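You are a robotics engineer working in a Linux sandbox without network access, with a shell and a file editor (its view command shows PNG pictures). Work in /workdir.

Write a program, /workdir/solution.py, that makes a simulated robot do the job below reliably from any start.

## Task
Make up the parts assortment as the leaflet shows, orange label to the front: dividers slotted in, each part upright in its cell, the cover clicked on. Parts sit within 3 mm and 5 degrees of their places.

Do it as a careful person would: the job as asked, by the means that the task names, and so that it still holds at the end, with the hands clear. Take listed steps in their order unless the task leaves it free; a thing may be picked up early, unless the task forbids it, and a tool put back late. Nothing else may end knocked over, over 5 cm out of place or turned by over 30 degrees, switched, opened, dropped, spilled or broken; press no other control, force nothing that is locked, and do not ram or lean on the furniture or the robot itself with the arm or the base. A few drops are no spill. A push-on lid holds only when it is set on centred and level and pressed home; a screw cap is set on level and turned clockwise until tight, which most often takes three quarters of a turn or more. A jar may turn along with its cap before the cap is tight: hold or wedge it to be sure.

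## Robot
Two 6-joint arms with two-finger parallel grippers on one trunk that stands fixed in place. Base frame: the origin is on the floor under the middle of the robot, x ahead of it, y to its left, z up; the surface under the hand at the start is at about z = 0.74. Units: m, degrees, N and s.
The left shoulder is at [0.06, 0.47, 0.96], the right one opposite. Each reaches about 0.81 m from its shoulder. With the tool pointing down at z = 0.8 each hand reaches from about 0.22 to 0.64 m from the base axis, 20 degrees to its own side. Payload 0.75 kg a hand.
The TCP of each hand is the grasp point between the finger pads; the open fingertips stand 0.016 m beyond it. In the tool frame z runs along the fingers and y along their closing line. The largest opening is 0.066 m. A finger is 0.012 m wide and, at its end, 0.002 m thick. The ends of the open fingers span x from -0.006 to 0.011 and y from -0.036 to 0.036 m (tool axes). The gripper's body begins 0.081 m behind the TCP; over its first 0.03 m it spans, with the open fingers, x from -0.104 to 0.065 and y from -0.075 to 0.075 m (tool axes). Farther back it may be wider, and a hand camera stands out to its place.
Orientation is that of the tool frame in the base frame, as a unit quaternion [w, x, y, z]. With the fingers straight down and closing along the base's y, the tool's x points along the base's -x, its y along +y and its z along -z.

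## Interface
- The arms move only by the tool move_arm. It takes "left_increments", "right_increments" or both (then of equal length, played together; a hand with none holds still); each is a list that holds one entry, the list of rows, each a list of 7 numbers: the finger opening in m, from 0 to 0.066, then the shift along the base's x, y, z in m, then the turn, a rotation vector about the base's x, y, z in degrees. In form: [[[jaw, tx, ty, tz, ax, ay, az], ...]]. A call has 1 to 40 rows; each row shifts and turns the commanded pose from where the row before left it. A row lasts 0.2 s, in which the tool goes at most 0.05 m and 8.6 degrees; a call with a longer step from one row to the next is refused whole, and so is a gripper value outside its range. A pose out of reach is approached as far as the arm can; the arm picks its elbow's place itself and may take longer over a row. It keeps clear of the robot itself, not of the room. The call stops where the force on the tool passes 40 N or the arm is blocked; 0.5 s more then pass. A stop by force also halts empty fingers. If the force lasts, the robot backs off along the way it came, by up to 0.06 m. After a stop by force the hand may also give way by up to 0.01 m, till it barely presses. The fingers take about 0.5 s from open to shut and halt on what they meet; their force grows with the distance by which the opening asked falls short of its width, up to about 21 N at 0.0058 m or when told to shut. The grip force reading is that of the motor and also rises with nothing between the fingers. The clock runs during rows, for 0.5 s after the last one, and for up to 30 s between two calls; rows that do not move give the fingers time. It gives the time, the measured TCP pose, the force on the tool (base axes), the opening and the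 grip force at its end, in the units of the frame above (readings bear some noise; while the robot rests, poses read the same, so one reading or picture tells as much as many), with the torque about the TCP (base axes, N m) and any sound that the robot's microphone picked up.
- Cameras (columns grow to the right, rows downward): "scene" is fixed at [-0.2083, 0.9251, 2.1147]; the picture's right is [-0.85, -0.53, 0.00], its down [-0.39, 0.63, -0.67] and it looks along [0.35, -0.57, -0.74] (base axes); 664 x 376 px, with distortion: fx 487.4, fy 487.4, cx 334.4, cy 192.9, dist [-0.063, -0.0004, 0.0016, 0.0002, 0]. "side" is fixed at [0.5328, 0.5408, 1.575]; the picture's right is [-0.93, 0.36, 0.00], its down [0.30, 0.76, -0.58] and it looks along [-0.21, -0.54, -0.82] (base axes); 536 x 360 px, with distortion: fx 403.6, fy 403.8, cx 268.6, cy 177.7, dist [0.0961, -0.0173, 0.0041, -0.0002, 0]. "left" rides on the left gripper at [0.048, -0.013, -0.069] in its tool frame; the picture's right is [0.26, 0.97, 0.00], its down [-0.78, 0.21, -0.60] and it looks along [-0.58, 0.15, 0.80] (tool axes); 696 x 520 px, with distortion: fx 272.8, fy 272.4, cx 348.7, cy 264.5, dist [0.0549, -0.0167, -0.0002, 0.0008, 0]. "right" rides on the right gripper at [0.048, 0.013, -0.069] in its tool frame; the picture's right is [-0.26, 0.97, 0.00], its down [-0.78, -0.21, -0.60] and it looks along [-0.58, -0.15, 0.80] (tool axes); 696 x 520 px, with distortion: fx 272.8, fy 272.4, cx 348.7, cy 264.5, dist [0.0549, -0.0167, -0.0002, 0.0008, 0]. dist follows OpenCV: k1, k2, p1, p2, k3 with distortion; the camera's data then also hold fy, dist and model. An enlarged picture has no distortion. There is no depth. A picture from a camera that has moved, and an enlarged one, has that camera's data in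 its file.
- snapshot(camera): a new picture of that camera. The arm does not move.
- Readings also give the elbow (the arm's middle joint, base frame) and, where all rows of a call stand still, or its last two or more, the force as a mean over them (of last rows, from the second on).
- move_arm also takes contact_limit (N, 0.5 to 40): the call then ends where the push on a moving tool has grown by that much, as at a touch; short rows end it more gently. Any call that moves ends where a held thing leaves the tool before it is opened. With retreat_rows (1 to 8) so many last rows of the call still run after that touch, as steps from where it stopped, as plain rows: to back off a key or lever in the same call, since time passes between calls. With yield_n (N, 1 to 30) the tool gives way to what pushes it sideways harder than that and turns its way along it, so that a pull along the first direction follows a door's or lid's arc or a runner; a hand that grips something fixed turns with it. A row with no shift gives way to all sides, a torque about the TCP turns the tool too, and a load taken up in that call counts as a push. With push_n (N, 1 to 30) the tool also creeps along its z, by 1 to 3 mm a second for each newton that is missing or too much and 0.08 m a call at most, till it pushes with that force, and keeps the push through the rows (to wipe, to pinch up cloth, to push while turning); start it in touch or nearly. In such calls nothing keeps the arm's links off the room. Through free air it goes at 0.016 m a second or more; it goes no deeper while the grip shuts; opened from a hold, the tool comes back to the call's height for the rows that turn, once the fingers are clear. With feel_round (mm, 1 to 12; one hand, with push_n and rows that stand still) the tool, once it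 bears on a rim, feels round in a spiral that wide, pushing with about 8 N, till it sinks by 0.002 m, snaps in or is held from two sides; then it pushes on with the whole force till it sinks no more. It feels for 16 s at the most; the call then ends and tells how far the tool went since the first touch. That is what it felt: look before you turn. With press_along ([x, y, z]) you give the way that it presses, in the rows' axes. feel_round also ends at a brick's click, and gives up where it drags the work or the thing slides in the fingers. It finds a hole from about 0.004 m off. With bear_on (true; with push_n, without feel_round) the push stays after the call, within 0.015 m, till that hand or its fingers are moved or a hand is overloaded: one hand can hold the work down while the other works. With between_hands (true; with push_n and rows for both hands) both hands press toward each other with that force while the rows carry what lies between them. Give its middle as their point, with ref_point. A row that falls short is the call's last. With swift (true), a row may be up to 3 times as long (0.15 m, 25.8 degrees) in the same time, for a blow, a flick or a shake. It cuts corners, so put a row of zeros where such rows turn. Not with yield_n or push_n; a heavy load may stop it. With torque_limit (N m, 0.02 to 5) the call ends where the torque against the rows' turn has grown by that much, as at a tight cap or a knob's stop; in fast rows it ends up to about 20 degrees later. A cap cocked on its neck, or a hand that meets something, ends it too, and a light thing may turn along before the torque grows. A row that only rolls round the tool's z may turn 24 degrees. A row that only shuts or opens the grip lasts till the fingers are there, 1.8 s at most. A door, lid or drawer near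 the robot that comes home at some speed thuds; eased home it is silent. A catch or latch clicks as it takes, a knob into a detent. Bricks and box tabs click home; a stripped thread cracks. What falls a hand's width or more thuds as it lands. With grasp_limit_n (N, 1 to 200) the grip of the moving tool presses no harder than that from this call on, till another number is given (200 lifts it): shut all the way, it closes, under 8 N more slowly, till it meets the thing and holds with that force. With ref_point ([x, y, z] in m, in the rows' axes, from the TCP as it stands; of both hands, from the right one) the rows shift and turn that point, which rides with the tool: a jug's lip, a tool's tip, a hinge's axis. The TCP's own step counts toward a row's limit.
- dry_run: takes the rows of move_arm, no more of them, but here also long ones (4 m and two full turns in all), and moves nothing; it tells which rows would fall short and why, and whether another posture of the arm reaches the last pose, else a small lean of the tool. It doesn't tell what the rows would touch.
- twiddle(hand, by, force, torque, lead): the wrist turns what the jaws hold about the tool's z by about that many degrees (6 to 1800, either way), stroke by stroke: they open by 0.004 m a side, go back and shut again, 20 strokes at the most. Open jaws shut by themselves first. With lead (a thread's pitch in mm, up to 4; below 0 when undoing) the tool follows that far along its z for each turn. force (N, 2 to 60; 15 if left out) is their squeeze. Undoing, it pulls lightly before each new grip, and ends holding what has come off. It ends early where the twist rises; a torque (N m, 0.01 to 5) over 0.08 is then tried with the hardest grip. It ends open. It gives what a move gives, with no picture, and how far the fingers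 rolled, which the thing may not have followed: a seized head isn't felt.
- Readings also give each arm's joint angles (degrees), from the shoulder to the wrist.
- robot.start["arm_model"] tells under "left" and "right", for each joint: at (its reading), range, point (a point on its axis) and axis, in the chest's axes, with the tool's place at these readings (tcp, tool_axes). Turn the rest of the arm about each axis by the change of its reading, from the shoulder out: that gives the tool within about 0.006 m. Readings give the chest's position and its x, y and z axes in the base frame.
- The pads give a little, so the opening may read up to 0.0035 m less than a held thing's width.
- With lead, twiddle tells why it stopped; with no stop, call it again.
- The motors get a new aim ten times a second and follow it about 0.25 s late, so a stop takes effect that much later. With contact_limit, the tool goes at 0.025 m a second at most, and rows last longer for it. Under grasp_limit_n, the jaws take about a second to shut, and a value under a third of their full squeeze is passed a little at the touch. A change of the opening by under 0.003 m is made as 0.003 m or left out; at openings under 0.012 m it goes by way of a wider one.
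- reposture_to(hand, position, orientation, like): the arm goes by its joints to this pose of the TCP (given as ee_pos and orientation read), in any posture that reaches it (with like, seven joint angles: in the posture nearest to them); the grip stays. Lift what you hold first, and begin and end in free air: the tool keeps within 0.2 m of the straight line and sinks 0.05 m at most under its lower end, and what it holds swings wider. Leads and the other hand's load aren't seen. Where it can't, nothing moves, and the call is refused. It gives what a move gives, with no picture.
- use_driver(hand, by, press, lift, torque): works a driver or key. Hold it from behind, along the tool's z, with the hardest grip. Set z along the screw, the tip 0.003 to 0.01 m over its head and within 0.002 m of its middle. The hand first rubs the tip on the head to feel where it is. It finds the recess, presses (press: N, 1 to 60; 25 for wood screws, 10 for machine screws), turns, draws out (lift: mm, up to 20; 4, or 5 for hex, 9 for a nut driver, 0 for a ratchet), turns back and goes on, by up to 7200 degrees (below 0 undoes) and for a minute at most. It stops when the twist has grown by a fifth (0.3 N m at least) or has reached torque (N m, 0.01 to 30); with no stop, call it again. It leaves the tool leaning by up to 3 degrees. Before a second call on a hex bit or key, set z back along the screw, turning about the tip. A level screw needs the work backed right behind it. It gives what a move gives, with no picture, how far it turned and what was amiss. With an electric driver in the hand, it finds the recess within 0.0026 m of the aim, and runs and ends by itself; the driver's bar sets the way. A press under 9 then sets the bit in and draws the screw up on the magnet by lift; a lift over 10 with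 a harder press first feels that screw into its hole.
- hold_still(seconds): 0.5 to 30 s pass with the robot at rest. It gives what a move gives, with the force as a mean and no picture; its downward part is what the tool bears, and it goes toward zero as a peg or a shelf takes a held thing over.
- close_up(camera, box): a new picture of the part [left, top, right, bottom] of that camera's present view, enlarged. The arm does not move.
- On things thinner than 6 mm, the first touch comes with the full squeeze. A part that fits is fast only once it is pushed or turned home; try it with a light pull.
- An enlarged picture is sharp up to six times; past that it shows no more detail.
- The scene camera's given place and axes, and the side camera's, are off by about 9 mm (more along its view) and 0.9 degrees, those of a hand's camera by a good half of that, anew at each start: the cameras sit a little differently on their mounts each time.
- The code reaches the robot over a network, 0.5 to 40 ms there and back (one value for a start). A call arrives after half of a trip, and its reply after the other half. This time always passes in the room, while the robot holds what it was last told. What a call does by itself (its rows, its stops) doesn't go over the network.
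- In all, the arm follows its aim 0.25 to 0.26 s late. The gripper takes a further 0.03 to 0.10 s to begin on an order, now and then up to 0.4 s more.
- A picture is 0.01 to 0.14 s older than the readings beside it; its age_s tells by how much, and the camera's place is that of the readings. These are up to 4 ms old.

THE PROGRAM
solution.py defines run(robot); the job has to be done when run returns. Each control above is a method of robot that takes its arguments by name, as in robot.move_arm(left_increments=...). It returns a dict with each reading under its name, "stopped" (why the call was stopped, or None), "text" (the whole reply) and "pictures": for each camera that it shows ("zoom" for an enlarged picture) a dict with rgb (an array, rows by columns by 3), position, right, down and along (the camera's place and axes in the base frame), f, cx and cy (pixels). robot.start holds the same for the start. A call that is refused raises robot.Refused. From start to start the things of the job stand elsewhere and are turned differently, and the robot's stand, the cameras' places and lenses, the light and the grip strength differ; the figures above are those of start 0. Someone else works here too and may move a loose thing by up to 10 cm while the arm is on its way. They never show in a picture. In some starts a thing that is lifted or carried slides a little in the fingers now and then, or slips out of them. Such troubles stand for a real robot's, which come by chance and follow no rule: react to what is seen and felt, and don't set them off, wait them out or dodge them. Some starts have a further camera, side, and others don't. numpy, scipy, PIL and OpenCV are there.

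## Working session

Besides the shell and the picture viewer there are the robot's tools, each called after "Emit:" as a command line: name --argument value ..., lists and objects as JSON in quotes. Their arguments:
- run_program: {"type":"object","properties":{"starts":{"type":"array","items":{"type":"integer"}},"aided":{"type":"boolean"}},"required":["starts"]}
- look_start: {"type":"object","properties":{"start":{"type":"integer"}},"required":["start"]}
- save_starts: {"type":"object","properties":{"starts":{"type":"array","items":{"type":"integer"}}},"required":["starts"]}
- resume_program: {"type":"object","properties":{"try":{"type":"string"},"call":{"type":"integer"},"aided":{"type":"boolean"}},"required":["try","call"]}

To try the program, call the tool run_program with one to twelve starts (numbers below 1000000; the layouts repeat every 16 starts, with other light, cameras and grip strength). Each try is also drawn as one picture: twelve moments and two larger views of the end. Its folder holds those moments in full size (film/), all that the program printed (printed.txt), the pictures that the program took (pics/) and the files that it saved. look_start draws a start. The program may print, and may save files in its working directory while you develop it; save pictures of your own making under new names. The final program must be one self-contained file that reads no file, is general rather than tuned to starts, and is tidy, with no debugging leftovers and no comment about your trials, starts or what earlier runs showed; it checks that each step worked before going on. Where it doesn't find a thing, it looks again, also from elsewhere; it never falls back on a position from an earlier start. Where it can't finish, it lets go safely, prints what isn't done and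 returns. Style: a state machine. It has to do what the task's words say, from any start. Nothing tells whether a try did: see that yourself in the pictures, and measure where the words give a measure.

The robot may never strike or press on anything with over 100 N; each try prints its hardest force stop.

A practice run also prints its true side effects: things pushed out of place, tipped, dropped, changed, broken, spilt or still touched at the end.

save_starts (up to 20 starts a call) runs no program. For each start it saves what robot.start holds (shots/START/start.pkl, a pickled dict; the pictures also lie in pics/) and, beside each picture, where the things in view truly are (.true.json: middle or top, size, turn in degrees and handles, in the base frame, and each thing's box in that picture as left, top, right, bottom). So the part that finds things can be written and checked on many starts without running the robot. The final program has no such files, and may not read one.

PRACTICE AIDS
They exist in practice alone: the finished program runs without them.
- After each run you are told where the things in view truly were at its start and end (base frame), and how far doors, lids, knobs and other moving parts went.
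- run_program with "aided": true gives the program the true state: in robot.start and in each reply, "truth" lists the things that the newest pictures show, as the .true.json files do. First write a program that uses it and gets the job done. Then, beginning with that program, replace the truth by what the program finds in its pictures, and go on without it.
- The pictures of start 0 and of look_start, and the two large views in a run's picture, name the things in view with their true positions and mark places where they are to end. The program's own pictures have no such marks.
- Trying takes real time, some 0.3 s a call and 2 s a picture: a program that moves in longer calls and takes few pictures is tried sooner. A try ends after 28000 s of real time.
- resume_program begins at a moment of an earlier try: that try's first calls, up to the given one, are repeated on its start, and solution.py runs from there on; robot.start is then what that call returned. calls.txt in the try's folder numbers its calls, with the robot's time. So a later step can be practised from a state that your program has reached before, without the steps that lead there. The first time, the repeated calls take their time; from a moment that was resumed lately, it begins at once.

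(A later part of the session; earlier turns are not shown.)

```bash
cd /workdir; cat src/80_job.py
```

```text
# ------------------------------------------------------------------------------------------------ job

class Job:
    """The state machine. Each state is a method that returns the next one, or None at the end."""

    def __init__(self, robot):
        self.hands = [Hand(robot, side) for side in ("left", "right")]
        self.bench = Bench(self.hands)
        self.eyes, self.case = Eyes(self.bench), self.bench.case
        self.calibration = Calibration(self.hands)
        self.plan, self.path, self.trouble, self.inspected = None, None, None, False

    def run(self):
        state = self.find_case
        for _ in range(400):
            try:
                state = state()
            except self.hands[0].robot.Refused as refusal:
                state = self.fail(f"the robot refused a call: {refusal}") if state != self.give_up else None
            if state is None:
                return
        self.fail("it took too many steps")()

    def fail(self, trouble):
        self.trouble = trouble
        return self.give_up

    # moving about

    def go(self, hand, goal, opening=OPEN):
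        """Takes a hand to a pose, with the other hand at home. Returns why it was stopped, or None."""
        other = self.other(hand)
        home = lookout(other, HOME)
        away = np.linalg.norm(other.tool[:3, 3] - home[:3, 3]) > 0.03
        return away and self.travel(other, home) or self.travel(hand, goal, opening)

    def travel(self, hand, goal, opening=OPEN):
        """Moves a hand over all that is in the way."""
        hand.jaw = 0.0 if hand.load else min(opening, OPEN)
        start, points = hand.tool, gripper_shape(OPEN).points
        points = np.r_[points, apply(hand.hold, hand.load.shape.points)] if hand.load else points
        hang = -min((points @ T[2, :3]).min() for T in (start, goal))
        top = self.bench.height_between(start, goal, 0.07 + (hand.load.shape.radius if hand.load else 0.02), hand.load)
        unknown = not all(thing.found for thing in self.bench.things)
        return hand.travel(goal, max(top, TABLE_Z + 0.075 * unknown) + hang + 0.014)

    def other(self, hand):
        return self.hands[hand is self.hands[0]]

    @staticmethod
    def hover(tool, points, over):
        """The pose above `tool` at which these points, given in its frame, are clear of the height `over`."""
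        return lifted(tool, max(over + 0.014 - apply(tool, points)[:, 2].min(), 0.01))

    # getting to know the table

    def find_case(self):
        for spot, hand in itertools.product(LOOKOUTS, self.hands[::-1]):
            self.go(hand, lookout(hand, spot))
            view = hand.picture()
            for _, hint in suggestions(view, CASE, [standing(0, 0, yaw) for yaw in range(0, 180, 15)], WORK_AREA, most=2):
                tries = [Calibration(self.hands) for _ in range(2)]
                for calibration, yaw in zip(tries, (0, 90)):
                    calibration.new_place(hint @ standing(0, 0, yaw, 0))
                sightings = [calibration.measure(hand, [view], 0) for calibration in tries]
                best = np.argmax([sighting["score"] for sighting in sightings])
                if sightings[best]["score"] > 0.72:
                    self.calibration = tries[best]
                    self.calibration.sightings.append(sightings[best])
                    self.calibration.solve()
                    return self.calibrate
        return self.fail("the case was not found")

    def calibrate(self):
        """Each hand looks at its own fingers, and at the case from several sides."""
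        calibration = self.calibration
        for hand in self.hands[::-1]:
            fingers = hand.picture(apply(hand.tool, [(0, 0.05, 0.016), (0, -0.05, 0.016)]))
            calibration.add(hand, [fingers], None, 0.4)
            seen = 0
            for away, aside in ((0.3, 0), (0.25, -50), (0.18, -25), (0.17, 0), (0.2, 25), (0.27, 50), (0.33, -25), (0.33, 25)):
                middle = apply(calibration.places[0], CASE.middle)
                yaw = np.degrees(np.arctan2(*(middle - hand.chain.shoulder)[1::-1])) + aside
                vantage = self.eyes.vantage(hand, middle, away, yaw)
                if seen < 6 and vantage is not None and not self.go(hand, vantage):
                    seen += calibration.add(hand, [hand.picture()], 0, 0.6)
            if seen < 3:
                return self.fail(f"the {hand.side} camera could not be calibrated on the case")
        calibration.revise()
        self.bench.relocate(self.case, calibration.places[0])
        return self.survey

    def survey(self):
        for spot, hand in [(spot, hand) for hand in self.hands for spot in LOOKOUTS[:1]]:
            self.go(hand, lookout(hand, spot))
            self.eyes.note_table_edge(hand.picture())
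            self.eyes.scan(hand, self.missing())
        return self.search if self.search() == self.give_up else self.read_label

    def missing(self):
        return [thing for thing in self.bench.things if not thing.found and not (thing.base and not thing.base.found)]

    def search(self):
        """Looks for what is missing, first round its last place and then from all lookouts."""
        visits = []
        for thing in self.missing():
            hands = sorted(self.hands, key=lambda hand: (bool(hand.load), distance(hand.tool, thing.T)))
            poses = ((hand, self.eyes.vantage(hand, thing.middle, 0.27)) for hand in hands if thing.T[0, 3] > 0)
            visits += [(hand, T) for hand, T in poses if T is not None][:1]
        for spots in (LOOKOUTS[1:3], LOOKOUTS[3:] + LOOKOUTS[:1]):
            visits += [(hand, lookout(hand, spot)) for hand in self.hands for spot in spots]
        for hand, T in visits:
            if self.missing():
                self.go(hand, T)
                self.eyes.scan(hand, self.missing())
        if self.missing():
            return self.fail("not found: " + ", ".join(thing.name for thing in self.missing()))
        return self.choose

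    def read_label(self):
        """Tells the case's front from its back."""
        sides = sorted(self.case.T @ self.case.turns, key=lambda T: -T[0, 1])
        for aside, side, hand in itertools.product((0, 30, -30, 55, -55), sides, self.hands[::-1]):
            vantage = self.eyes.vantage(hand, apply(side, LABEL.middle), 0.24, yaw_of(side) + 90 + aside, least_pitch=15)
            if vantage is not None and not self.go(hand, vantage) and self.eyes.measure(hand, self.case):
                side = min(self.case.T @ self.case.turns, key=lambda T: abs(wrap(yaw_of(T) - yaw_of(side))))
                shows = self.eyes.label_shows(hand, side)
                if shows is not None:
                    self.case.T = side if shows else side @ self.case.turns[1]
                    return self.choose
        return self.fail("the label was not found")

    # deciding

    def choose(self):
        bench = self.bench
        todo = [thing for thing in bench.steps if not thing.seated]
        if self.missing():
            return self.search
        if todo[0].tries > 7:
            return self.fail(f"the {todo[0].name} would not go into its place")
        if todo[0] is bench.cover and not self.inspected and not any(hand.load for hand in self.hands):
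            return self.inspect
        askew = abs(wrap(yaw_of(self.case.T) - FRONT)) > 7
        if askew or bench.strain(self.case.T, todo).max() > (3.5 if todo == bench.steps else 5):
            path, in_way = bench.route(todo)
            if path and (askew or distance(path[-1], self.case.T) > 0.012):
                if in_way:
                    self.plan = bench.plan_aside(in_way[0], path, path[-1] @ in_way[0].seat)
                    return self.pick if self.plan else self.fail(f"the {in_way[0].name} is in the case's way")
                self.plan, self.path = bench.stroke(path)
                return self.drag if self.plan else self.fail("the case can't be gripped")
        thing = todo[0]
        holder = next((hand for hand in self.hands if hand.load is thing), None)
        goal = self.case.T @ thing.seat
        if holder:
            self.plan = bench.plan_held(holder, goal) or bench.plan_down(holder)
            return self.carry if self.plan else self.fail(f"the {thing.name} can't be brought to its place")
        self.plan = bench.plan(thing, goal)
        if thing.kind != "divider" and (not self.plan or self.plan.cost > 5):
            aside = bench.plan_aside(thing, [], goal)
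            self.plan = aside if aside and (not self.plan or aside.cost + 1.5 < self.plan.cost) else self.plan
        return self.pick if self.plan else self.fail(f"the {thing.name} can't be reached")

    # handling

    def grasp(self):
        """Closes the fingers on the planned thing. Returns the state to go on with if that fails."""
        _, hand, thing, index, _ = self.plan
        grip, width, planned = thing.grips[index], thing.widths[index], thing.T
        cloud = self.bench.cloud(thing)
        play = next((play for play in (0.02, 0.015) if self.bench.gap(planned @ grip, width + play, cloud) > 0.004), 0.01)
        if self.go(hand, self.hover(planned @ grip, gripper_shape(OPEN).points, self.bench.top(thing) + 0.004), width + play):
            return self.choose
        if not self.eyes.look_at(hand, thing) or distance(thing.T, planned) > 0.012:
            return self.choose
        tool = thing.T @ grip
        stopped = hand.line(lifted(tool, hand.tool[2, 3] - tool[2, 3] - 0.008), tool)
        if not stopped and self.eyes.measure(hand, thing, slide=0.0015, spin=1):
            hand.settle(thing.T @ grip, near(0.0015, 0.0015), tries=4)
            hand.set_jaw(0, rows=3)
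            if max(width - 0.008, 0.0008) < hand.width < width + 0.004:
                return None
        self.let_go(hand, width + 0.012)
        return self.choose

    def let_go(self, hand, opening):
        """Opens the fingers and rises clear of the thing."""
        hand.relax()
        hand.set_jaw(opening, rows=3)
        hand.load = None
        hand.line(lifted(hand.tool, 0.045))

    def drag(self):
        """Slides the case along the planned path, holding it by a wall."""
        hand, case = self.plan.hand, self.case
        case.tries += 1
        if case.tries > 12:
            return self.fail("the case would not go to its place")
        failed = self.grasp()
        if failed:
            return failed
        hold = inverse(case.T) @ hand.tool
        height = case.T[2, 3] - TABLE_Z + 0.002
        hand.line(*(lifted(T @ hold, height) for T in self.path[1:]), step=0.012)
        reached = hand.tool @ inverse(hold)
        self.bench.relocate(case, standing(*reached[:2, 3], yaw_of(reached)))
        self.let_go(hand, 0.014)
        vantage = self.eyes.vantage(hand, case.middle, 0.22)
        if vantage is not None:
            self.go(hand, vantage)
        self.eyes.look_at(hand, case, slide=0.008, spin=5)
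        return self.choose

    def pick(self):
        _, hand, thing, index, goal = self.plan
        thing.tries += 1
        failed = self.grasp()
        if failed:
            return failed
        hand.load, hand.hold, thing.base = thing, inverse(hand.tool) @ thing.T, None
        hand.hold[1, 3] -= apply(hand.hold, apply(thing.grips[index], PAD))[1]
        stopped = not hand.settle(lifted(hand.tool, 0.035), near(0.01, 0.004), tries=3)
        if not self.holds(hand):
            return self.lost
        self.plan = self.bench.plan_held(hand, goal)
        return self.carry if self.plan and not stopped else self.choose

    def holds(self, hand):
        """Whether the thing is still in the fingers; notes how it lies there."""
        if hand.width > 0.0008 and hand.load.kind != "divider":
            self.eyes.measure_load(hand)
        return hand.width > 0.0008

    def lost(self):
        """The thing is no longer in the fingers."""
        hand, thing = self.plan.hand, self.plan.thing
        self.let_go(hand, OPEN)
        thing.found = False
        return self.search

    def carry(self):
        _, hand, thing, _, goal = self.plan
        into_case = distance(goal, self.case.T @ thing.seat) < 0.02
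        over = self.bench.height_between(goal, goal, thing.shape.radius, thing)
        self.go(hand, self.hover(goal @ inverse(hand.hold), apply(hand.hold, thing.shape.points), over))
        if not self.holds(hand):
            return self.lost
        if into_case:
            planned = self.case.T
            if not self.eyes.look_at(hand, self.case) or distance(self.case.T, planned) > 0.012:
                return self.choose
            self.plan = self.plan._replace(goal=self.bench.seat(thing, goal))
            return self.lower if thing.kind == "part" else self.insert
        tool = goal @ inverse(hand.hold)
        hand.line(lifted(tool, 0.006))
        hand.line(lifted(tool, -0.002), free=False)
        self.let_go(hand, hand.width + 0.014)
        thing.T = goal
        self.eyes.look_at(hand, thing)
        return self.choose

    def take_aim(self):
        """Measures the case and the thing in the hand from close by. Returns the tool pose that seats it, or None."""
        _, hand, thing, _, goal = self.plan
        if not self.eyes.measure(hand, self.case, slide=0.002, spin=1):
            return None
        if thing.kind == "part":
            self.eyes.measure_load(hand)
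        elif not self.eyes.measure_load(hand, self.eyes.side_view(self.other(hand))):
            return None
        self.plan = self.plan._replace(goal=self.bench.seat(thing, goal))
        return self.plan.goal @ inverse(hand.hold)

    def lower(self):
        """Sets a part down in the middle of its cell."""
        _, hand, thing, _, goal = self.plan
        planned = goal @ inverse(hand.hold)
        hand.settle(lifted(planned, hand.tool[2, 3] - planned[2, 3] - 0.004), near(0.002, 0.01), tries=3)
        tool = None if hand.line(lifted(planned, 0.004)) else self.take_aim()
        if tool is None or distance(tool, planned) > 0.006:
            return self.withdraw
        hand.settle(lifted(tool, 0.0003), near(0.0009, 0.0013), tries=8)
        return self.release

    def insert(self):
        """Lowers a divider into its slots, or the cover over the case's wall, while the other hand watches."""
        _, hand, thing, _, goal = self.plan
        helper, depth = self.other(hand), RIM - thing.seat[2, 3]
        watch = self.eyes.vantage(helper, self.case.middle, 0.41, -55 * np.sign(helper.chain.shoulder[1]), above=-22)
        if watch is not None:
            self.travel(helper, watch)
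        tool, offset, hand.snapped = goal @ inverse(hand.hold), 0.0005 * hand.inward, False
        for across in (0, 0, 0.0008, -0.0008, 0.0004, -0.0004):
            hand.line(lifted(tool, depth + 0.008))
            tool = self.take_aim()
            if tool is None:
                break
            aim = shifted(tool, offset + across * goal[:3, 1])
            hand.settle(lifted(aim, depth + 0.0035), near(0.0012, 0.003, lever=0.08), tries=8)
            hand.wiggle(lifted(aim, depth - 0.008), 0.45, rows=14)
            tool = self.take_aim()
            if tool is None:
                break
            if self.stands_over(thing) < depth - 0.003 and self.push_home(hand, tool):
                return self.release
            downhill = (thing.T[:3, 2] - self.case.T[:3, 2]) * (1, 1, 0)
            offset += 0.0007 * unit(downhill) * (np.linalg.norm(downhill) > 0.025) * (1 if thing.kind == "divider" else -1)
        return self.withdraw

    def push_home(self, hand, tool):
        """Pushes a divider down to the floor, or the cover until it is heard to snap. Returns whether it got there."""
        if hand.load.kind == "divider":
            hand.line(lifted(tool, -0.004), free=False)
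            return hand.tool[2, 3] < tool[2, 3] + 0.002
        for depth in np.arange(0.014, 0.045, 0.005):
            if hand.snapped or hand.line(shifted(tool, depth * (0.28 * hand.inward - UP)), step=0.004, free=False):
                break
        return hand.snapped

    def stands_over(self, thing):
        """How far the highest end of a thing is above its planned place."""
        return np.max(apply(thing.T, thing.shape.points)[:, 2] - apply(self.plan.goal, thing.shape.points)[:, 2])

    def withdraw(self):
        hand = self.plan.hand
        self.plan.thing.tries += 1
        hand.line(lifted(hand.tool, 0.05))
        return self.choose if self.holds(hand) else self.lost

    def release(self):
        _, hand, thing, _, goal = self.plan
        self.let_go(hand, hand.width + (0.009 if thing.kind == "part" else 0.012))
        thing.T, thing.base, thing.viewpoint = goal, self.case, (hand, inverse(goal) @ hand.tool)
        self.check(hand, thing, 0.002)
        return self.finish if thing.kind == "cover" else self.choose

    def check(self, hand, thing, tolerance):
        """Measures a thing in the case and notes whether it sits in its place."""
        thing.seated = False
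        if self.eyes.look_at(hand, thing, slide=0.0015, spin=1.5):
            seat = self.bench.seat(thing, thing.T)
            turned = abs(wrap(yaw_of(seat) - yaw_of(thing.T))) if thing.period else 0
            thing.seated = near(tolerance, 0.0025)(twist_between(seat, thing.T)) and max(turned, tilt_of(inverse(seat) @ thing.T)) < 3.2
            if thing.seated and thing.kind == "divider":
                thing.T = seat
        return thing.seated

    def inspect(self):
        """Goes over all parts once more before the cover closes them in."""
        for thing in self.bench.steps:
            if thing.kind == "part" and thing.found and self.case.found:
                hand, viewpoint = thing.viewpoint
                self.go(hand, lifted(thing.T @ viewpoint, 0.01))
                self.check(hand, thing, 0.0023)
        self.inspected = all(thing.seated for thing in self.bench.steps[:-1])
        return self.choose

    # ending

    def finish(self):
        self.go(self.hands[0], lookout(self.hands[0], HOME))
        print("The assortment is made up." if self.bench.cover.seated else "The cover snapped on, but it is not seen in its place.")

    def give_up(self):
        for hand in self.hands:
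            if hand.load:
                self.let_go(hand, OPEN)
        self.go(self.hands[0], lookout(self.hands[0], HOME))
        print(f"Stopped because {self.trouble}.")
        print("Not done:", ", ".join(thing.name for thing in self.bench.steps if not thing.seated))


def run(robot):
    Job(robot).run()
```

```bash
cd /workdir; cat src/50_hand.py src/60_bench.py
```

```text
# ----------------------------------------------------------------------------------------------- hand

ERRORS = 15  # six joint offsets, the shift of the arm's foot and the twist of the camera on its mount


class Hand(Drive):
    """An arm with its gripper and camera, in true poses: the readings corrected by the calibrated errors."""

    def __init__(self, robot, side):
        super().__init__(robot, side)
        self.lens = robot.start["pictures"][side]
        self.drawn_mount = inverse(self.tool_reading(robot.start)) @ View(self.lens).camera
        self.errors = np.zeros(ERRORS)
        self.load, self.hold = None, None  # the thing in the fingers and its pose in the tool frame

    @property
    def mount(self):
        return moved(self.drawn_mount, self.errors[9:])

    def tool_at(self, joints):
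        return shifted(self.chain.forward(joints + np.degrees(self.errors[:6])), self.errors[6:9])

    def joints_for(self, tool):
        return self.chain.solve(shifted(tool, -self.errors[6:9])) - np.degrees(self.errors[:6])

    @property
    def tool(self):
        return self.tool_at(self.joints)

    @property
    def width(self):
        return self.read("grip_width")

    @property
    def inward(self):
        """The level direction from the tool to the shoulder. A hand that is blocked from below gives way against it."""
        return unit((self.chain.shoulder - self.tool[:3, 3]) * (1, 1, 0))

    @property
    def fingers(self):
        return Shape(finger_solids(self.width)), self.tool

    def margin(self, tools):
        """Degrees by which the joints stay within their comfortable ranges at these poses."""
        joints = self.joints_for(tools)
        return np.minimum(joints - JOINT_LOW, JOINT_HIGH - joints).min(axis=-1)

    def effort(self, tools, least=2):
        """How awkward it is to reach these poses from above; infinite where it can't be done."""
        margin = np.minimum(self.margin(tools), self.margin(lifted(tools, 0.07)))
        twisted = np.sum((self.joints_for(tools)[..., 3::2] / (130, 170)) ** 2, axis=-1)
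        return np.where(margin > least, (np.maximum(18 - margin, 0) / 9) ** 2 + twisted, np.inf)

    def error_twists(self, joints, origin):
        """How each of the errors displaces a thing that the camera sees at origin."""
        frames, tool = self.chain.frames(joints + np.degrees(self.errors[:6])), self.tool_at(joints)
        axes = np.array([F[:3, k] for F, k in zip(frames, JOINT_AXES)] + list(tool[:3, :3].T))
        pivots = np.array([F[:3, 3] + self.errors[6:9] for F in frames] + [(tool @ self.mount)[:3, 3]] * 3)
        turns = np.c_[np.cross(axes, origin - pivots), axes].T
        return np.c_[turns[:, :6], np.eye(6, 3), np.eye(6, 3) @ tool[:3, :3], turns[:, 6:]]

    def line(self, *goals, step=0.02, **options):
        """Moves along straight lines through the goals."""
        path, start = [], self.tool
        for goal in goals:
            twist = twist_between(start, goal)
            count = int(max(np.linalg.norm(twist[:3]) / step, np.linalg.norm(twist[3:]) / (5 * step))) + 1
            path += [self.joints_for(moved(start, twist * k / count)) for k in range(1, count + 1)]
            start = goal
        stopped = self.follow(path, **options)
        if self.load:
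            self.load.T = self.tool @ self.hold
        return stopped

    def travel(self, goal, height):
        """Rises to the height, swings over by the joints and sinks to the goal."""
        start = self.tool
        above = [lifted(T, max(0.0, height - T[2, 3])) for T in (start, goal)]
        first, last = (self.chain.solve(T) for T in above)
        count = int(np.max(np.abs(last - first) / (3.5, 3.5, 5, 7, 7, 7))) + 1
        swing = [self.chain.forward(first + (last - first) * k / count) for k in range(1, count)]
        swing = [lifted(T, max(0.0, height - T[2, 3])) for T in swing]
        return self.line(above[0], *swing, above[1], goal, step=0.036)

    def wiggle(self, goal, degrees, rows):
        """Moves slowly to the goal while the wrist circles, which works a thing into a close fit."""
        start, wrist = self.tool, pose((0, 0, HAND))
        circle = [pose(rotation=rotation_matrix(turn(2, 72 * k) @ (degrees, 0, 0))) for k in range(1, rows)] + [pose()]
        return self.line(*(blend(start, goal, (k + 1) / rows) @ inverse(wrist) @ T @ wrist for k, T in enumerate(circle)), free=False)

    def settle(self, goal, good, tries=6):
        """Goes to the goal again and again until the miss, a twist, is good."""
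        for _ in range(tries):
            if good(twist_between(self.tool, goal)):
                return True
            if self.line(goal):
                return False
        return good(twist_between(self.tool, goal))

    def facing(self, target, away, yaw, pitch, above=15):
        """The tool pose that shows the target from so far away, so many degrees above the picture's middle."""
        camera = pose(rotation=tool_axes(yaw, pitch)) @ self.mount
        ray = camera[:3, :3] @ turn(0, above) @ UP
        return pose(np.asarray(target) - away * ray - camera[:3, 3], tool_axes(yaw, pitch))

    def picture(self, points=None):
        """A new view, enlarged round the points if they are given."""
        if points is None:
            picture = self.robot.snapshot(camera=self.side)["pictures"][self.side]
        else:
            picture = self.robot.close_up(camera=self.side, box=self.box_round(points))["pictures"]["zoom"]
        view = View(picture)
        view.joints = self.chain.solve(view.camera @ inverse(self.drawn_mount))
        return self.placed(view)

    def placed(self, view):
        """Gives a view its camera's true pose and the fingers that hide part of it."""
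        tool = self.tool_at(view.joints)
        view.camera, view.fingers = tool @ self.mount, (Shape(finger_solids(self.width)), tool)
        return view

    def box_round(self, points):
        local = apply(inverse(self.tool @ self.mount), points)
        flat = local[:, :2] / np.maximum(local[:, 2:], 0.01)
        square = np.minimum(np.sum(flat ** 2, axis=1, keepdims=True), 2.0)
        flat *= 1 + self.lens["dist"][0] * square + self.lens["dist"][1] * square ** 2
        size = np.array(self.lens["rgb"].shape[1::-1])
        pixels = np.clip(flat * self.lens["f"] + (self.lens["cx"], self.lens["cy"]), 0, size)
        span = size * np.clip(np.max(np.ptp(pixels, axis=0) / size) * 1.1, 1 / 6, 1)
        corner = np.clip((pixels.min(axis=0) + pixels.max(axis=0) - span) / 2, 0, size - span)
        return [int(value) for value in (*corner, *(corner + span))]


class Calibration:
    """Joint offsets and camera mounts of both hands, from sightings of the resting case and of the fingers.

    The unknowns are the errors of each hand, then x, y and yaw of each place that the case has had.
    """
    PRIOR = np.r_[np.radians([0.8, 0.8, 0.8, 2.8, 2.8, 2.8]), 0.008, 0.008, 0.003, [0.004] * 3, np.radians([0.45] * 3)]
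    LOOSE = spread(shift=0.0004, tilt=0.1)

    def __init__(self, hands):
        self.hands, self.places, self.sightings = hands, [], []
        self.covariance = np.diag(np.tile(self.PRIOR, len(hands)) ** 2)

    def jacobian(self, hand, view, place, origin):
        J, first = np.zeros((6, len(self.covariance))), ERRORS * self.hands.index(hand)
        J[:, first:first + ERRORS] = hand.error_twists(view.joints, origin)
        if place is None:
            J[:, first:first + 9] = 0
        else:
            J[(0, 1, 5), ERRORS * len(self.hands) + 3 * place + np.arange(3)] = -1
        return J

    def expected(self, hand, view, place):
        return hand.tool_at(view.joints) if place is None else self.places[place]

    def new_place(self, T):
        """Notes roughly where the case stands from now on."""
        self.places.append(standing(T[0, 3], T[1, 3], yaw_of(T)))
        self.covariance = block_diag(self.covariance, np.diag([0.01, 0.01, 0.06]) ** 2)

    def measure(self, hand, views, place):
        """Fits the case at one of its places, or the fingers for None."""
        views = [hand.placed(view) for view in views]
        guess = self.expected(hand, views[0], place)
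        J = self.jacobian(hand, views[0], place, guess[:3, 3])
        shape, others = (views[0].fingers[0], []) if place is None else (CASE, [views[0].fingers])
        fit = Fit(views, shape, guess, 1.5 * J @ self.covariance @ J.T + self.LOOSE, others)
        return dict(hand=hand, views=views, place=place, score=fit.score, seen=inverse(views[0].camera) @ fit.T,
                    weight=np.linalg.solve(np.eye(6) + fit.weight @ self.LOOSE, fit.weight))

    def add(self, hand, views, place, least):
        sighting = self.measure(hand, views, place)
        if sighting["score"] >= least:
            self.sightings.append(sighting)
            self.solve()
        return sighting["score"] >= least

    def revise(self):
        """Measures all sightings again with what is known by now."""
        again = [self.measure(old["hand"], old["views"], old["place"]) for old in self.sightings]
        self.sightings = [max(pair, key=lambda sighting: sighting["score"]) for pair in zip(again, self.sightings)]
        self.solve()

    def solve(self):
        count = ERRORS * len(self.hands)
        prior = 1 / np.r_[np.tile(self.PRIOR, len(self.hands)), np.ones(3 * len(self.places))] ** 2
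        for tolerance in (1e6, 1e4, 100, 20, 12, 12):
            errors = np.r_[np.concatenate([hand.errors for hand in self.hands]), np.zeros(3 * len(self.places))]
            normal, pull = np.diag(prior), -prior * errors
            for s in self.sightings:
                hand, view = s["hand"], s["views"][0]
                seen = hand.tool_at(view.joints) @ hand.mount @ s["seen"]
                miss = twist_between(seen, self.expected(hand, view, s["place"]))
                J = self.jacobian(hand, view, s["place"], seen[:3, 3])
                weight = s["weight"] / (1 + miss @ s["weight"] @ miss / tolerance)
                normal, pull = normal + J.T @ weight @ J, pull + J.T @ weight @ miss
            self.covariance = np.linalg.inv(normal)
            step = self.covariance @ pull
            for hand, change in zip(self.hands, step[:count].reshape(-1, ERRORS)):
                hand.errors += change
            self.places = [moved(T, np.r_[x, y, 0, 0, 0, a]) for T, (x, y, a) in zip(self.places, step[count:].reshape(-1, 3))]


# ---------------------------------------------------------------------------------------------- bench

Plan = collections.namedtuple("Plan", "cost hand thing grip goal")
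FRONT = -90  # the case's yaw with its label towards the robot


class Bench:
    """What is known of the table and the things on it, and the planning of grips and ways."""

    def __init__(self, hands):
        self.hands, self.steps, self.case = hands, leaflet(), empty_case()
        self.stand, self.cover = Thing("stand", "stand", STAND, 360), self.steps[-1]
        self.things = [self.case, self.stand] + self.steps
        self.edge = None
        for thing, groove in zip(self.steps, GROOVES):
            thing.T, thing.base = self.stand.T @ groove, self.stand

    @property
    def free_hands(self):
        return [hand for hand in self.hands if not hand.load]

    def known(self, *but):
        return [thing for thing in self.things if thing.found and thing not in but]

    def resting_on(self, base):
        return [thing for thing in self.things if thing.base is base]

    def relocate(self, thing, T):
        """Notes a new pose of a thing, and of all that rests on it."""
        for load in self.resting_on(thing):
            load.T, load.found = T @ inverse(thing.T) @ load.T, True
        thing.T, thing.found = T, True

    def seat(self, thing, like):
        """The thing's place in the case, turned as much like this pose as it may be."""
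        return min(self.case.T @ thing.seat @ thing.turns, key=lambda T: abs(wrap(yaw_of(T) - yaw_of(like))))

    def assembly(self, base, kinds=("divider",), but=None):
        """One shape for a thing and those of these kinds that rest on it, and the list of them all."""
        loads = [thing for thing in self.resting_on(base) if thing.kind in kinds and thing is not but]
        solids = [solid for load in loads for solid in placed_solids(load.solids, inverse(base.T) @ load.T)]
        return Shape(base.solids + solids) if loads else base.shape, [base] + loads

    def others(self, *but):
        """All that can hide something in a picture."""
        return [(thing.opaque, thing.T) for thing in self.known(*but)] + [hand.fingers for hand in self.hands] + [(DECK, pose())]

    def cloud(self, *but):
        return np.concatenate([apply(thing.T, thing.shape.cloud) for thing in self.known(*but)])

    def top(self, thing):
        return apply(thing.T, thing.shape.points)[:, 2].max()

    def height_between(self, A, B, reach, *but):
        """The top of the highest thing within reach of the way from A to B."""
        way = np.linspace(A[:2, 3], B[:2, 3], 20)
        floor = DECK.high[2] + 0.015 if way[:, 0].min() < DECK.high[0] + reach - 0.05 else TABLE_Z
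        return max([floor] + [self.top(thing) for thing in self.known(*but)
                                if np.linalg.norm(way - thing.middle[:2], axis=1).min() < reach + thing.shape.radius])

    @staticmethod
    def gap(tool, opening, cloud):
        """How far the gripper stays from the cloud, the robot's own deck and, but for its fingertips, the table."""
        gripper = gripper_shape(round(min(opening, OPEN), 3))
        near = cloud[np.abs(cloud - tool[:3, 3]).max(axis=1) < 0.16]
        x, _, z = apply(tool, gripper.points).T
        above = z - TABLE_Z + np.where(gripper.points[:, 2] > 0, 0.004, -0.005)
        return min(above.min(), np.maximum(x - DECK.high[0], z - DECK.high[2]).min() - 0.012, gripper.clearance(apply(inverse(tool), near)).min(initial=1.0))

    def crowding(self, tool, opening, cloud):
        gap = self.gap(tool, opening, cloud)
        return (max(0.009 - gap, 0) / 0.005) ** 2 if gap > 0.001 else np.inf

    def plan(self, thing, goal, start=None):
        """The best hand and grip for taking a thing from its place to the goal, or None."""
        start, cloud, best = thing.T if start is None else start, self.cloud(thing), None
        cloud = cloud[np.min([np.linalg.norm(cloud - T[:3, 3], axis=1) for T in (start, goal)], axis=0) < 0.2]
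        goals, known = goal @ thing.turns, {}

        def crowding(tool, opening):
            key = tuple(tool[:3].round(4).ravel() + 0.0)
            if key not in known:
                known[key] = self.crowding(tool, opening, cloud)
            return known[key]

        for hand in self.free_hands:
            takes, puts = start @ thing.grips, goals[:, None] @ thing.grips
            costs = hand.effort(takes) + hand.effort(puts) + thing.costs
            for turned, grip in zip(*np.unravel_index(np.argsort(costs, axis=None), costs.shape)):
                cost = costs[turned, grip]
                if cost >= (best.cost if best else 20):
                    break
                cost += crowding(takes[grip], thing.widths[grip] + 0.01) + crowding(puts[turned, grip], thing.widths[grip] + 0.006)
                if cost < (best.cost if best else 20):
                    best = Plan(cost, hand, thing, grip, goals[turned])
        return best

    def plan_held(self, hand, goal):
        """The best way to turn the thing in a hand for setting it down at the goal, or None."""
        thing, goals, cloud = hand.load, goal @ hand.load.turns, self.cloud(hand.load)
        tools = goals @ inverse(hand.hold)
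        costs = [effort + self.crowding(tool, hand.width + 0.007, cloud) if np.isfinite(effort) else np.inf
                 for tool, effort in zip(tools, hand.effort(tools, least=0))]
        return Plan(min(costs), hand, thing, None, goals[np.argmin(costs)]) if np.isfinite(min(costs)) else None

    def plan_down(self, hand):
        """The best way to set the thing in a hand down on a free spot, or None."""
        for spot in self.free_spots(hand.load, []):
            plans = [self.plan_held(hand, standing(*spot, yaw)) for yaw in range(0, hand.load.period or 1, 30)]
            if any(plans):
                return min(filter(None, plans), key=lambda plan: plan.cost)
        return None

    def free_spots(self, thing, avoid):
        """Free places on the table, away from the poses of the case in `avoid`, handiest first."""
        cloud = cKDTree(np.concatenate([self.cloud(thing)[:, :2]] + [apply(T, CASE.cloud[::8])[:, :2] for T in avoid]))
        spots = np.array(list(itertools.product(np.arange(self.edge + 0.06, 0.58, 0.02), np.arange(-0.46, 0.47, 0.02))))
        room = cloud.query(spots)[0] - thing.shape.radius
        reach = np.linalg.norm(spots - self.hands[0].chain.shoulder[:2], axis=1)
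        costs = np.abs(reach - 0.4) / 0.1 + np.maximum(0.05 - room, 0) / 0.015 + np.linalg.norm(spots - thing.middle[:2], axis=1) / 0.4
        return [spots[k] for k in np.argsort(costs) if room[k] > 0.02]

    def plan_aside(self, thing, avoid, then=None):
        """The best plan for setting a thing down on a free spot, from where it can go on to the pose `then`."""
        plans = []
        for spot in self.free_spots(thing, avoid):
            if not any(np.isfinite(hand.effort(standing(*spot) @ thing.grips)).any()
                       and np.isfinite(hand.effort(thing.T @ thing.grips)).any() for hand in self.hands):
                continue
            for yaw in range(0, thing.period or 1, 45):
                first = self.plan(thing, standing(*spot, yaw))
                second = first and (self.plan(thing, then, start=first.goal) if then is not None else first._replace(cost=0))
                plans += [first._replace(cost=first.cost + second.cost)] if second else []
            if plans and (min(plan.cost for plan in plans) < 2.5 or len(plans) > 12):
                break
        return min(plans, key=lambda plan: plan.cost, default=None)

    def strain(self, case, things):
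        """How hard it is to put each of the things into the case at this pose, with the hand that is next to it."""
        costs = []
        for thing in things:
            hand = self.hands[0] if thing.kind == "part" else min(self.hands, key=lambda hand: abs(hand.chain.shoulder[1] - thing.T[1, 3]))
            costs.append(min(8.0, np.min(hand.effort(case @ thing.seat @ thing.grips) + thing.costs)))
        return np.array(costs)

    def route(self, things):
        """The poses by which the case best slides to a place for working on the things, and the parts in its way."""
        start, load = self.case.T, self.resting_on(self.case)
        parts = [thing for thing in self.known(*load) if thing.kind == "part"]
        fixed = self.cloud(self.case, *parts, *load)[::3]
        points = np.concatenate([[thing.middle for thing in parts] + [np.zeros(3)], fixed[np.abs(fixed[:, 1]) < 0.35]])
        spin = wrap(FRONT - yaw_of(start))
        share = np.linspace(0, 1, 31)
        early, late = np.minimum(2 * share, 1), np.maximum(2 * share - 1, 0)
        routes = []
        for x, y in itertools.product(max(self.edge + 0.095, 0.335) + np.arange(0, 0.09, 0.02), np.arange(-0.06, 0.09, 0.015)):
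            strains = self.strain(standing(x, y, FRONT), things)
            for angle in (spin, spin - 360 * np.sign(spin))[:1 + (abs(spin) > 140)]:
                for slid, turned in ((share, share), (early, late), (late, early))[:1 + 2 * (abs(spin) > 15)]:
                    path = [standing(*(start[:2, 3] + a * ((x, y) - start[:2, 3])), yaw_of(start) + b * angle) for a, b in zip(slid, turned)]
                    gaps = np.array([np.linalg.norm(np.maximum(np.abs(apply(inverse(T), points)[:, :2]) - CASE.high[:2], 0), axis=1)
                                     for T in path])
                    blocked = gaps[1:].min(axis=0) < np.minimum(np.r_[[0.036] * len(parts), [0.012] * (len(points) - len(parts))], gaps[0] - 0.001)
                    blocked[:len(parts)] |= gaps[-1, :len(parts)] < 0.03
                    cost = 3 * strains[0] + strains.sum() + 2 * blocked[:len(parts)].sum() + abs(angle) / 90 + (slid is not share)
                    if not blocked[len(parts):].any():
                        routes.append((cost, path, list(itertools.compress(parts, blocked))))
        return min(routes, key=lambda route: route[0], default=(0, None, None))[1:]

    def stroke(self, path):
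        """The hand and grip that drag the case farthest along the path, and how far that is."""
        case, best = self.case, None
        load = self.resting_on(case)
        inside = np.concatenate([apply(thing.T, thing.shape.cloud) for thing in load] + [np.zeros((1, 3))])
        outside = self.cloud(case, *load)
        for hand in self.free_hands:
            tools = np.array(path)[:, None] @ case.grips
            efforts = hand.effort(tools)
            counts = np.cumprod(np.isfinite(efforts), axis=0).sum(axis=0)
            for grip in np.argsort(-counts):
                count = counts[grip]
                if count < 4 or best and -count / 4 > best[0].cost:
                    break
                cost = efforts[:count, grip].max() + 1.5 * case.costs[grip] + self.crowding(tools[0, grip], 0.012, inside) - count / 4
                cost += max(self.crowding(tool, 0.016, outside) for tool in tools[:count:3, grip]) if np.isfinite(cost) else 0
                if cost < (best[0].cost if best else np.inf):
                    best = Plan(cost, hand, case, grip, path[count - 1]), path[:count]
        return best or (None, None)
```

```bash
cd /workdir; cat src/70_eyes.py src/20_models.py
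```

```text
# ----------------------------------------------------------------------------------------------- eyes

WORK_AREA = (0.18, 0.82, -0.54, 0.58)
LOOKOUTS = [(0.29, 0.10, 1.0, -25), (0.28, 0.36, 1.0, -15), (0.5, 0.22, 0.98, -15), (0.42, 0.08, 0.94, -50),
            (0.52, 0.42, 0.95, -15), (0.36, 0.24, 0.93, 10), (0.33, 0.42, 0.92, -60)]
HOME = LOOKOUTS[1]


def lookout(hand, spot):
    """The tool pose for one of the lookouts, which are written for the left hand."""
    x, y, z, yaw = spot
    side = np.sign(hand.chain.shoulder[1])
    return pose((x, side * y, z), tool_axes(side * yaw, 0))


class Eyes:
    """Finds and measures things with the hand cameras, and keeps the bench up to date."""

    def __init__(self, bench):
        self.bench = bench

    def vantage(self, hand, target, away, yaw=None, above=15, least_pitch=0):
        """A pose from which the hand sees the target, looking towards yaw or else outward; None if out of reach."""
        yaw = np.degrees(np.arctan2(*(target - hand.chain.shoulder)[1::-1])) if yaw is None else yaw
        poses = (hand.facing(target, away, yaw, pitch, above) for pitch in range(least_pitch, 50, 3))
        return next((T for T in poses if hand.margin(T) > 8 and T[2, 3] > TABLE_Z + 0.1), None)

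    def fit(self, view, thing, guess, doubt, but=None, more=()):
        shape, members = self.bench.assembly(thing, but=but)
        others = self.bench.others(*members)
        fit = Fit([view, *more], shape, guess, doubt, others)
        fit.colour, fit.visible = colour_match(view, shape, fit.T, others)
        veiled = thing.kind == "case" and distance(self.bench.cover.T, guess) < 0.05
        least = 0.42 if veiled else {"divider": 0.45, "part": 0.5}.get(thing.kind, 0.55)
        fit.good = fit.score > 0.68 or fit.score > least and fit.colour > 0.22
        return fit

    def close_view(self, hand, thing, T, margin=0.012):
        return hand.picture(apply(T, block(*np.ravel([thing.opaque.low - margin, thing.opaque.high + margin], order="F"))))

    def measure(self, hand, thing, slide=0.004, spin=2.0, but=None):
        """Measures a thing again near its known place. Returns whether it is there."""
        if thing.kind in ("case", "stand"):
            view = hand.picture()
        else:
            view = self.close_view(hand, thing, thing.T)
        doubt = spread(0.0008, 0.6, slide, spin) if thing.base else spread(0.002, 0.4, slide, spin)
        guess = thing.T if thing.base or tilt_of(thing.T) > 3 else standing(*thing.T[:2, 3], yaw_of(thing.T))
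        fit = self.fit(view, thing, guess, doubt * (1, 1, 1, 1, 1, 1 if thing.period else 1e-3), but)
        if fit.good:
            self.bench.relocate(thing, fit.T)
        return fit.good

    def look_at(self, hand, thing, **doubts):
        """Measures a thing and what it rests on, and looks round for it if it has been moved."""
        for target, options in [(thing.base, dict(but=thing))] * bool(thing.base) + [(thing, doubts)]:
            if not self.measure(hand, target, **options):
                target.found = False
                return False
        return True

    def side_view(self, helper):
        """The other hand's picture of the case, with its camera placed so that the case is where it is known to be."""
        case = self.bench.case
        view = self.close_view(helper, case, lifted(case.T, 0.015), margin=0.02)
        fit = self.fit(view, case, case.T, spread(0.003, 0.5))
        view.camera = case.T @ inverse(fit.T) @ view.camera
        return [view] if fit.good else []

    def measure_load(self, hand, side_views=()):
        """Measures how the thing lies in the fingers. Returns whether it is seen there."""
        thing, tool = hand.load, hand.tool
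        views = [*side_views, self.close_view(hand, thing, tool @ hand.hold)]

        def fit_round(turned, slip, swing):
            guess, lever = tool @ pose(PAD, turn(1, turned)) @ pose(-PAD) @ hand.hold, np.eye(6)
            lever[:3, 3:] = np.cross(np.eye(3), guess[:3, 3] - apply(tool, PAD)).T
            doubt = spread_in(tool, (slip, 0.0004, slip), (0.6, swing, swing if thing.kind == "part" else 0.6))
            return self.fit(views[0], thing, guess, lever @ doubt @ lever.T, more=views[1:])

        def evidence(fit):
            return (fit.score - 0.3) * fit.points

        fit = fit_round(0, 0.0015, 1.5)
        for turned in (0, 25, -25, 50, -50):
            if not turned or not fit.good:
                slipped = fit_round(turned, 0.006, 10)
                fit = slipped if slipped.good and evidence(slipped) > 1.1 * evidence(fit) else fit
        fit.good |= fit.score > 0.35 and near(0.002, 0.002)(twist_between(tool @ hand.hold, fit.T))
        if fit.good:
            thing.T, hand.hold = fit.T, inverse(tool) @ fit.T
        return fit.good

    def hints(self, view, thing):
        """The likeliest poses of a thing by its colours, each with a score."""
        shape = self.bench.assembly(thing, ("divider", "part"))[0]
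        attitudes = [standing(0, 0, yaw) for yaw in range(0, thing.period or 1, 30 if thing.kind == "part" else 15)]
        solid, judge, power = (thing.opaque, haziness, 2) if thing.kind == "cover" else (shape, likeness, 0.5)
        found = [(score * colour_match(view, shape, T, [view.fingers], judge)[0] ** power, T)
                 for score, T in suggestions(view, solid, attitudes, WORK_AREA, most=8)]
        return sorted((pair for pair in found if pair[0] > 0.18), key=lambda pair: -pair[0])[:3]

    def scan(self, hand, things):
        """Looks for things from where the hand is."""
        view = hand.picture()
        hints = [(score + (thing.kind in ("case", "stand")), thing, T) for thing in things for score, T in self.hints(view, thing)]
        for _, thing, T in sorted(hints, key=lambda hint: -hint[0]):
            middle = apply(T, thing.shape.middle)
            taken = any(other.shape.clearance(apply(inverse(other.T), [np.r_[middle[:2], other.middle[2]]]))[0] < 0.008
                        or np.linalg.norm(other.middle - middle) < 0.8 * other.shape.radius
                        for other in self.bench.known(*self.bench.resting_on(thing)))
            if not thing.found and not taken:
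                self.confirm(hand, thing, T)

    def confirm(self, hand, thing, hint):
        """Takes a close look at a place where the thing's colours were seen."""
        view = self.close_view(hand, thing, hint, margin=0.025)
        yaws = {"part": range(0, thing.period or 1, 30), "case": (0, 90)}.get(thing.kind, (0,))
        doubt = spread(0.002, 0.4, 0.005 if thing.kind == "part" else 0.008, 10 if thing.kind == "part" else 6)
        fit = max((self.fit(view, thing, hint @ standing(0, 0, yaw, 0), doubt) for yaw in yaws), key=lambda fit: fit.score)
        least = {"part": (0.55, 0.38), "cover": (0.68, 0.55)}.get(thing.kind, (0.62, 0.38))
        if fit.visible > (0.15 if thing.kind == "cover" else 0.55) and fit.score > least[0] and fit.score * fit.colour > least[1] and (
                thing.kind != "cover" or distance(fit.T, hint) < 0.016):
            turns = fit.T @ thing.turns if thing.kind == "case" else [fit.T]
            self.bench.relocate(thing, min(turns, key=lambda T: abs(wrap(yaw_of(T) - yaw_of(thing.T)))))

    def note_table_edge(self, view):
        """Notes the nearest x at which the table is seen."""
        x = np.arange(0.12, 0.5, 0.004)
        pixels = view.pixels(np.stack(np.meshgrid(x, np.arange(-0.2, 0.2, 0.01), TABLE_Z), axis=-1)[:, :, 0])
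        blue = blueness(view.sample(pixels, view.tints)) * view.shows(pixels) * (view.sample(pixels, view.hidden) == 0)
        edge = x[np.argmax(np.r_[blue.mean(axis=0)[:-1] > 0.4, True])]
        self.bench.edge = min(edge, self.bench.edge or edge)

    def label_shows(self, hand, case):
        """Whether the label is seen where it would be with the case at this pose; None if that is hidden."""
        view = hand.picture(apply(case, LABEL.points))
        others = self.bench.others()
        T = case @ pose((0, -0.0005, 0))
        match, visible = colour_match(view, LABEL, T, others, lambda tones, _: np.clip(tones[:, 1] / 0.2 - 0.5, 0, 1))
        return None if visible < 0.4 or 0.15 < match < 0.35 else match > 0.25


# --------------------------------------------------------------------------------------------- things

TABLE_BLUE, MIRROR = (100, 130, 170), (170, 225, 300)
GREY, WHITE, STEEL, DARK, BLACK = (190, 192, 192), (225, 230, 235), (205, 210, 215), (60, 60, 58), (38, 38, 40)
ORANGE, WOOD = (220, 120, 50), (195, 170, 118)
FLOOR, LEDGE, RIM = 0.004, 0.014, 0.024
PAD, PITCHES = np.array([0.002, 0.0, 0.008]), (0, 7, 14, 21, 28, 35, 42, 49, 56)
INNER, WALL, OUTER, SLOT = (81.0, 75.0), (83.6, 77.6), (88.4, 82.4), (27.5, 25.5)


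def case_solids():
    """The long axis is x, and the label is on the side that faces -y."""
    solids = [block(-INNER[0], INNER[0], -INNER[1], INNER[1], 2.5, 4)]
    rib = [(1.8, 4), (1.8, 21), (3.3, 24), (5, 24), (5, 4)]
    for quarter in range(4):
        a, b = quarter % 2, 1 - quarter % 2
        pieces = [block(-OUTER[a], OUTER[a], WALL[b], OUTER[b], 2.5, 14), block(-WALL[a], WALL[a], INNER[b], WALL[b], 2.5, 24)]
        for slot, side in itertools.product((-SLOT[a], SLOT[a]), (-1, 1)):
            pieces.append(prism([(slot + side * x, z) for x, z in rib], 1.5) + (0, INNER[b] - 1.5, 0))
        solids += [piece @ turn(2, 90 * quarter).T for piece in pieces]
    return [(solid, GREY) for solid in solids]


def divider_solids(white):
    """White dividers are notched from above, orange ones from below."""
    end, a, b = INNER[not white] - 0.5, SLOT[not white] - 1.9, SLOT[not white] + 1.9
    mouth, neck, back = (20, 18, 0) if white else (0, 2, 20)
    middle = [(side * x, z) for side in (-1, 1) for x, z in ((a, back), (a, neck), (a - 1.3, mouth))]
    bridge = [(a, back), (b, back), (b, 10), (a, 10)]
    wing = [(b, back), (b, neck), (b + 1.3, mouth), (end - 2, 20), (end, 18), (end, 2), (end - 2, 0)]
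    outlines = [middle] + [[(side * x, z) for x, z in outline] for outline in (bridge, wing) for side in (-1, 1)]
    return [(prism(outline, 1.6), WHITE if white else ORANGE) for outline in outlines]


def capacitor_solids(body, seal, height):
    terminals = [(disc(2.8, height + z0, height + z1, sides=10, at=(x, 0)), colour)
                 for x in (-7, 7) for z0, z1, colour in ((0, 3.2, (110, 110, 100)), (3.2, 3.7, STEEL))]
    return body + [(disc(seal, height - 1, height + 0.2), DARK)] + terminals


def heat_sink_solids():
    fins = [(block(x - 0.93, x + 0.93, -18, 18, z0, z1), colour) for x in np.linspace(-17.1, 17.1, 7)
            for z0, z1, colour in ((4.6, 34.8, (126, 88, 34)), (34.8, 35, (205, 170, 48)))]
    return [(block(-18, 18, -18, 18, 0, 4.6), (120, 85, 25))] + fins


def cover_solids():
    """The clear hood, in the colour that it gives to the table, and the handle."""
    handle = bar(35, 7.05, 51, 71, 2.9)
    return [(block(-87.5, 87.5, -81.5, 81.5, 0, 51), (117, 133, 155)),
            (handle[handle[:, 2] < 69.6], (150, 160, 175)), (handle[handle[:, 2] > 69.4], (186, 194, 200))]


def finger_solids(opening):
    """Both fingers in the tool frame."""
    tip, root = block(-2.7, 7.2, 0.2, 1.9, 16.3, 16.3), block(-27.2, 22.7, 6.6, 28.8, -55, -55)
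    finger, knuckle = np.concatenate([tip[::2], root[::2]]), block(0, 26, 5, 27.5, -61, -43.5)
    return [((solid + (0, 500 * opening, 0)) * (1, side, 1), (5, 5, 5)) for solid in (finger, knuckle) for side in (1, -1)]


@functools.lru_cache(maxsize=64)
def gripper_shape(opening):
    """The fingers, the camera and the gripper's body in the tool frame."""
    housing = [block(-32, 26, -75, 75, -81, -55), block(36, 65, -26, 26, -81, -57), block(-110, 65, -75, 75, -160, -81)]
    return Shape(finger_solids(opening) + [(solid, BLACK) for solid in housing])


def placed_solids(solids, T):
    return [(corners @ T[:3, :3].T + 1000 * T[:3, 3], colour) for corners, colour in solids]


class Thing:
    """A thing of the job: how it looks, how it is gripped, where it belongs and what is known of it.

    `period` is the turn that leaves it looking the same (0: any). Each of the `holds` is a point for the pads,
    the direction of the tool, the width there and how askew that is. `seat` is its pose in the case. `T` is its
    pose as last seen, and `base` is the case or the stand if it rests on one of them. The first `clear` solids
    hide nothing.
    """

    def __init__(self, name, kind, solids, period, holds=(), seat=None, clear=0, shiny=False):
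        self.name, self.kind, self.solids, self.period, self.seat = name, kind, solids, period, seat
        self.shape = Shape(solids, shiny, clear)
        self.opaque = Shape(solids[clear:]) if clear else self.shape
        self.turns = np.array([standing(0, 0, yaw, 0) for yaw in range(0, 360, period or 15)])
        grips = [(pose(np.divide(point, 1000), tool_axes(yaw + flip, pitch)) @ pose(-PAD), width / 1000,
                  (pitch / 30) ** 2 + abs(skew) / 3) for point, yaw, width, skew in holds for flip in (0, 180) for pitch in PITCHES]
        self.grips, self.widths, self.costs = map(np.array, zip(*grips)) if grips else ((), (), ())
        self.T, self.base, self.found, self.seated, self.tries = standing(0, 0), None, False, False, 0
        self.viewpoint = None  # the hand that checked it in its place, and that hand's pose in the thing's frame

    @property
    def middle(self):
        return apply(self.T, self.shape.middle)


def part(name, column, row, height, widths, solids, period=0, shiny=False):
    """Columns count from the left and rows from the back, with the label at the front."""
    seat = standing((column - 1) * SLOT[0] / 500, (1 - row) * SLOT[1] / 500, z=FLOOR)
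    if np.isscalar(widths):
        holds = [((0, 0, height), yaw, widths, 0) for yaw in range(0, 180, 15)]
    else:
        holds = [((0, 0, height), yaw + skew, width + abs(skew) / 3, skew) for yaw, width in widths.items() for skew in range(-24, 25, 12)]
    return Thing(name, "part", solids, period, holds, seat, shiny=shiny)


def divider(white, side):
    seat = standing(0, side * SLOT[1] / 1000, 0, FLOOR) if white else standing(side * SLOT[0] / 1000, 0, 90, FLOOR)
    return Thing("white divider" if white else "orange divider", "divider", divider_solids(white), 180, [((0, 0, 18), 0, 3, 0)], seat)


def empty_case():
    holds = [((x, side * (INNER[1] + 1.3), 22.5), 0, 2.5, 0) for x in (-55, 0, 55) for side in (-1, 1)]
    holds += [((side * (INNER[0] + 1.3), y, 22.5), 90, 2.5, 0) for y in (-51, 0, 51) for side in (-1, 1)]
    return Thing("case", "case", case_solids(), 180, holds)


def leaflet():
    """The things that go into the case, in the leaflet's order."""
    dividers = [divider(white, side) for white in (True, False) for side in (1, -1)]
    parts = [
        part("yellow transformer", 2, 0, 31, {0: 36, 90: 41}, period=180, solids=[
            (bar(13.9, 18, 1.8, 36.6, 2), (250, 225, 70)), (block(-20.5, 20.5, -7.9, 7.9, 0, 35.7), (80, 100, 130)),
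            (block(-20.5, 20.5, -7.9, 7.9, 35.7, 36), (127, 128, 130))]),
        part("red spool", 1, 0, 30, 38, [
            (disc(19, 0, 3.1), BLACK), (disc(17.2, 3.1, 32.9), (235, 42, 42)), (disc(19, 32.9, 36), (218, 55, 50)),
            (disc(5, 35, 36.2, sides=16), DARK)]),
        part("silver capacitor", 0, 0, 33, 35, period=180, solids=capacitor_solids(
            [(disc(17.5, 0, 42.4), MIRROR), (capped(17.5, 42.3, 43.9, 1.5), STEEL)], 14.7, 43.9)),
        part("pink capacitor", 2, 1, 29, 33, period=180, solids=capacitor_solids(
            [(capped(16.6, 0, 38.3, 1.5), (235, 105, 165))], 13.5, 38.3)),
        part("copper choke", 1, 1, 26, 34, [
            (disc(17.5, 0, 4.5), DARK), (disc(16.85, 4.5, 33.4), (134, 76, 44)), (disc(16.85, 33.4, 33.7), (200, 110, 42)),
            (disc(9.9, 33.7, 36.3), (102, 102, 102))]),
        part("green lamp", 0, 1, 28, 34, [
            (disc(16.1, 0, 19.8), BLACK), (disc(17.25, 19.8, 23.8), MIRROR), (disc(17.25, 23.8, 24.1), STEEL),
            (capped(16.1, 24.1, 42.3, 5.7), (40, 198, 75))]),
        part("gold heat sink", 0, 2, 30.5, {0: 36, 90: 36}, heat_sink_solids(), period=180, shiny=True),
        part("cream rheostat", 1, 2, 24, 38, [
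            (capped(19.15, 0, 30, 1.6), (235, 224, 186)), (disc(5.3, 30, 35.8), (205, 170, 60)),
            (disc(2.9, 35.8, 45.6, sides=12), (190, 190, 190))]),
        part("black knob", 2, 2, 26, 31, [
            (lathe((20.1, 0), (20.1, 1.7), (19.1, 3), (15.7, 6)), BLACK), (capped(15.7, 1.7, 33.8, 1), BLACK),
            (disc(11.2, 33, 34.1), (172, 168, 160))])]
    cover = Thing("cover", "cover", cover_solids(), 180, [((0, 0, 63.5), 0, 14, 0)], standing(0, 0, z=LEDGE),
                  clear=1, shiny=True)
    return dividers + parts + [cover]


GROOVES = [standing(0, y, z=0.004) for y in (-0.0495, -0.0165, 0.0165, 0.0495)]
STAND = [(block(-45.1, 45.1, -62.1, 62.1, 0, 11), WOOD)]
LABEL = Shape([(block(-48, 48, -OUTER[1] - 0.2, -OUTER[1], 3.5, 13), ORANGE)])
CASE = Shape(case_solids())
DECK = Shape([(block(-200, 168, -600, 600, 770, 836), DARK)])  # the plate on which the arms stand
```

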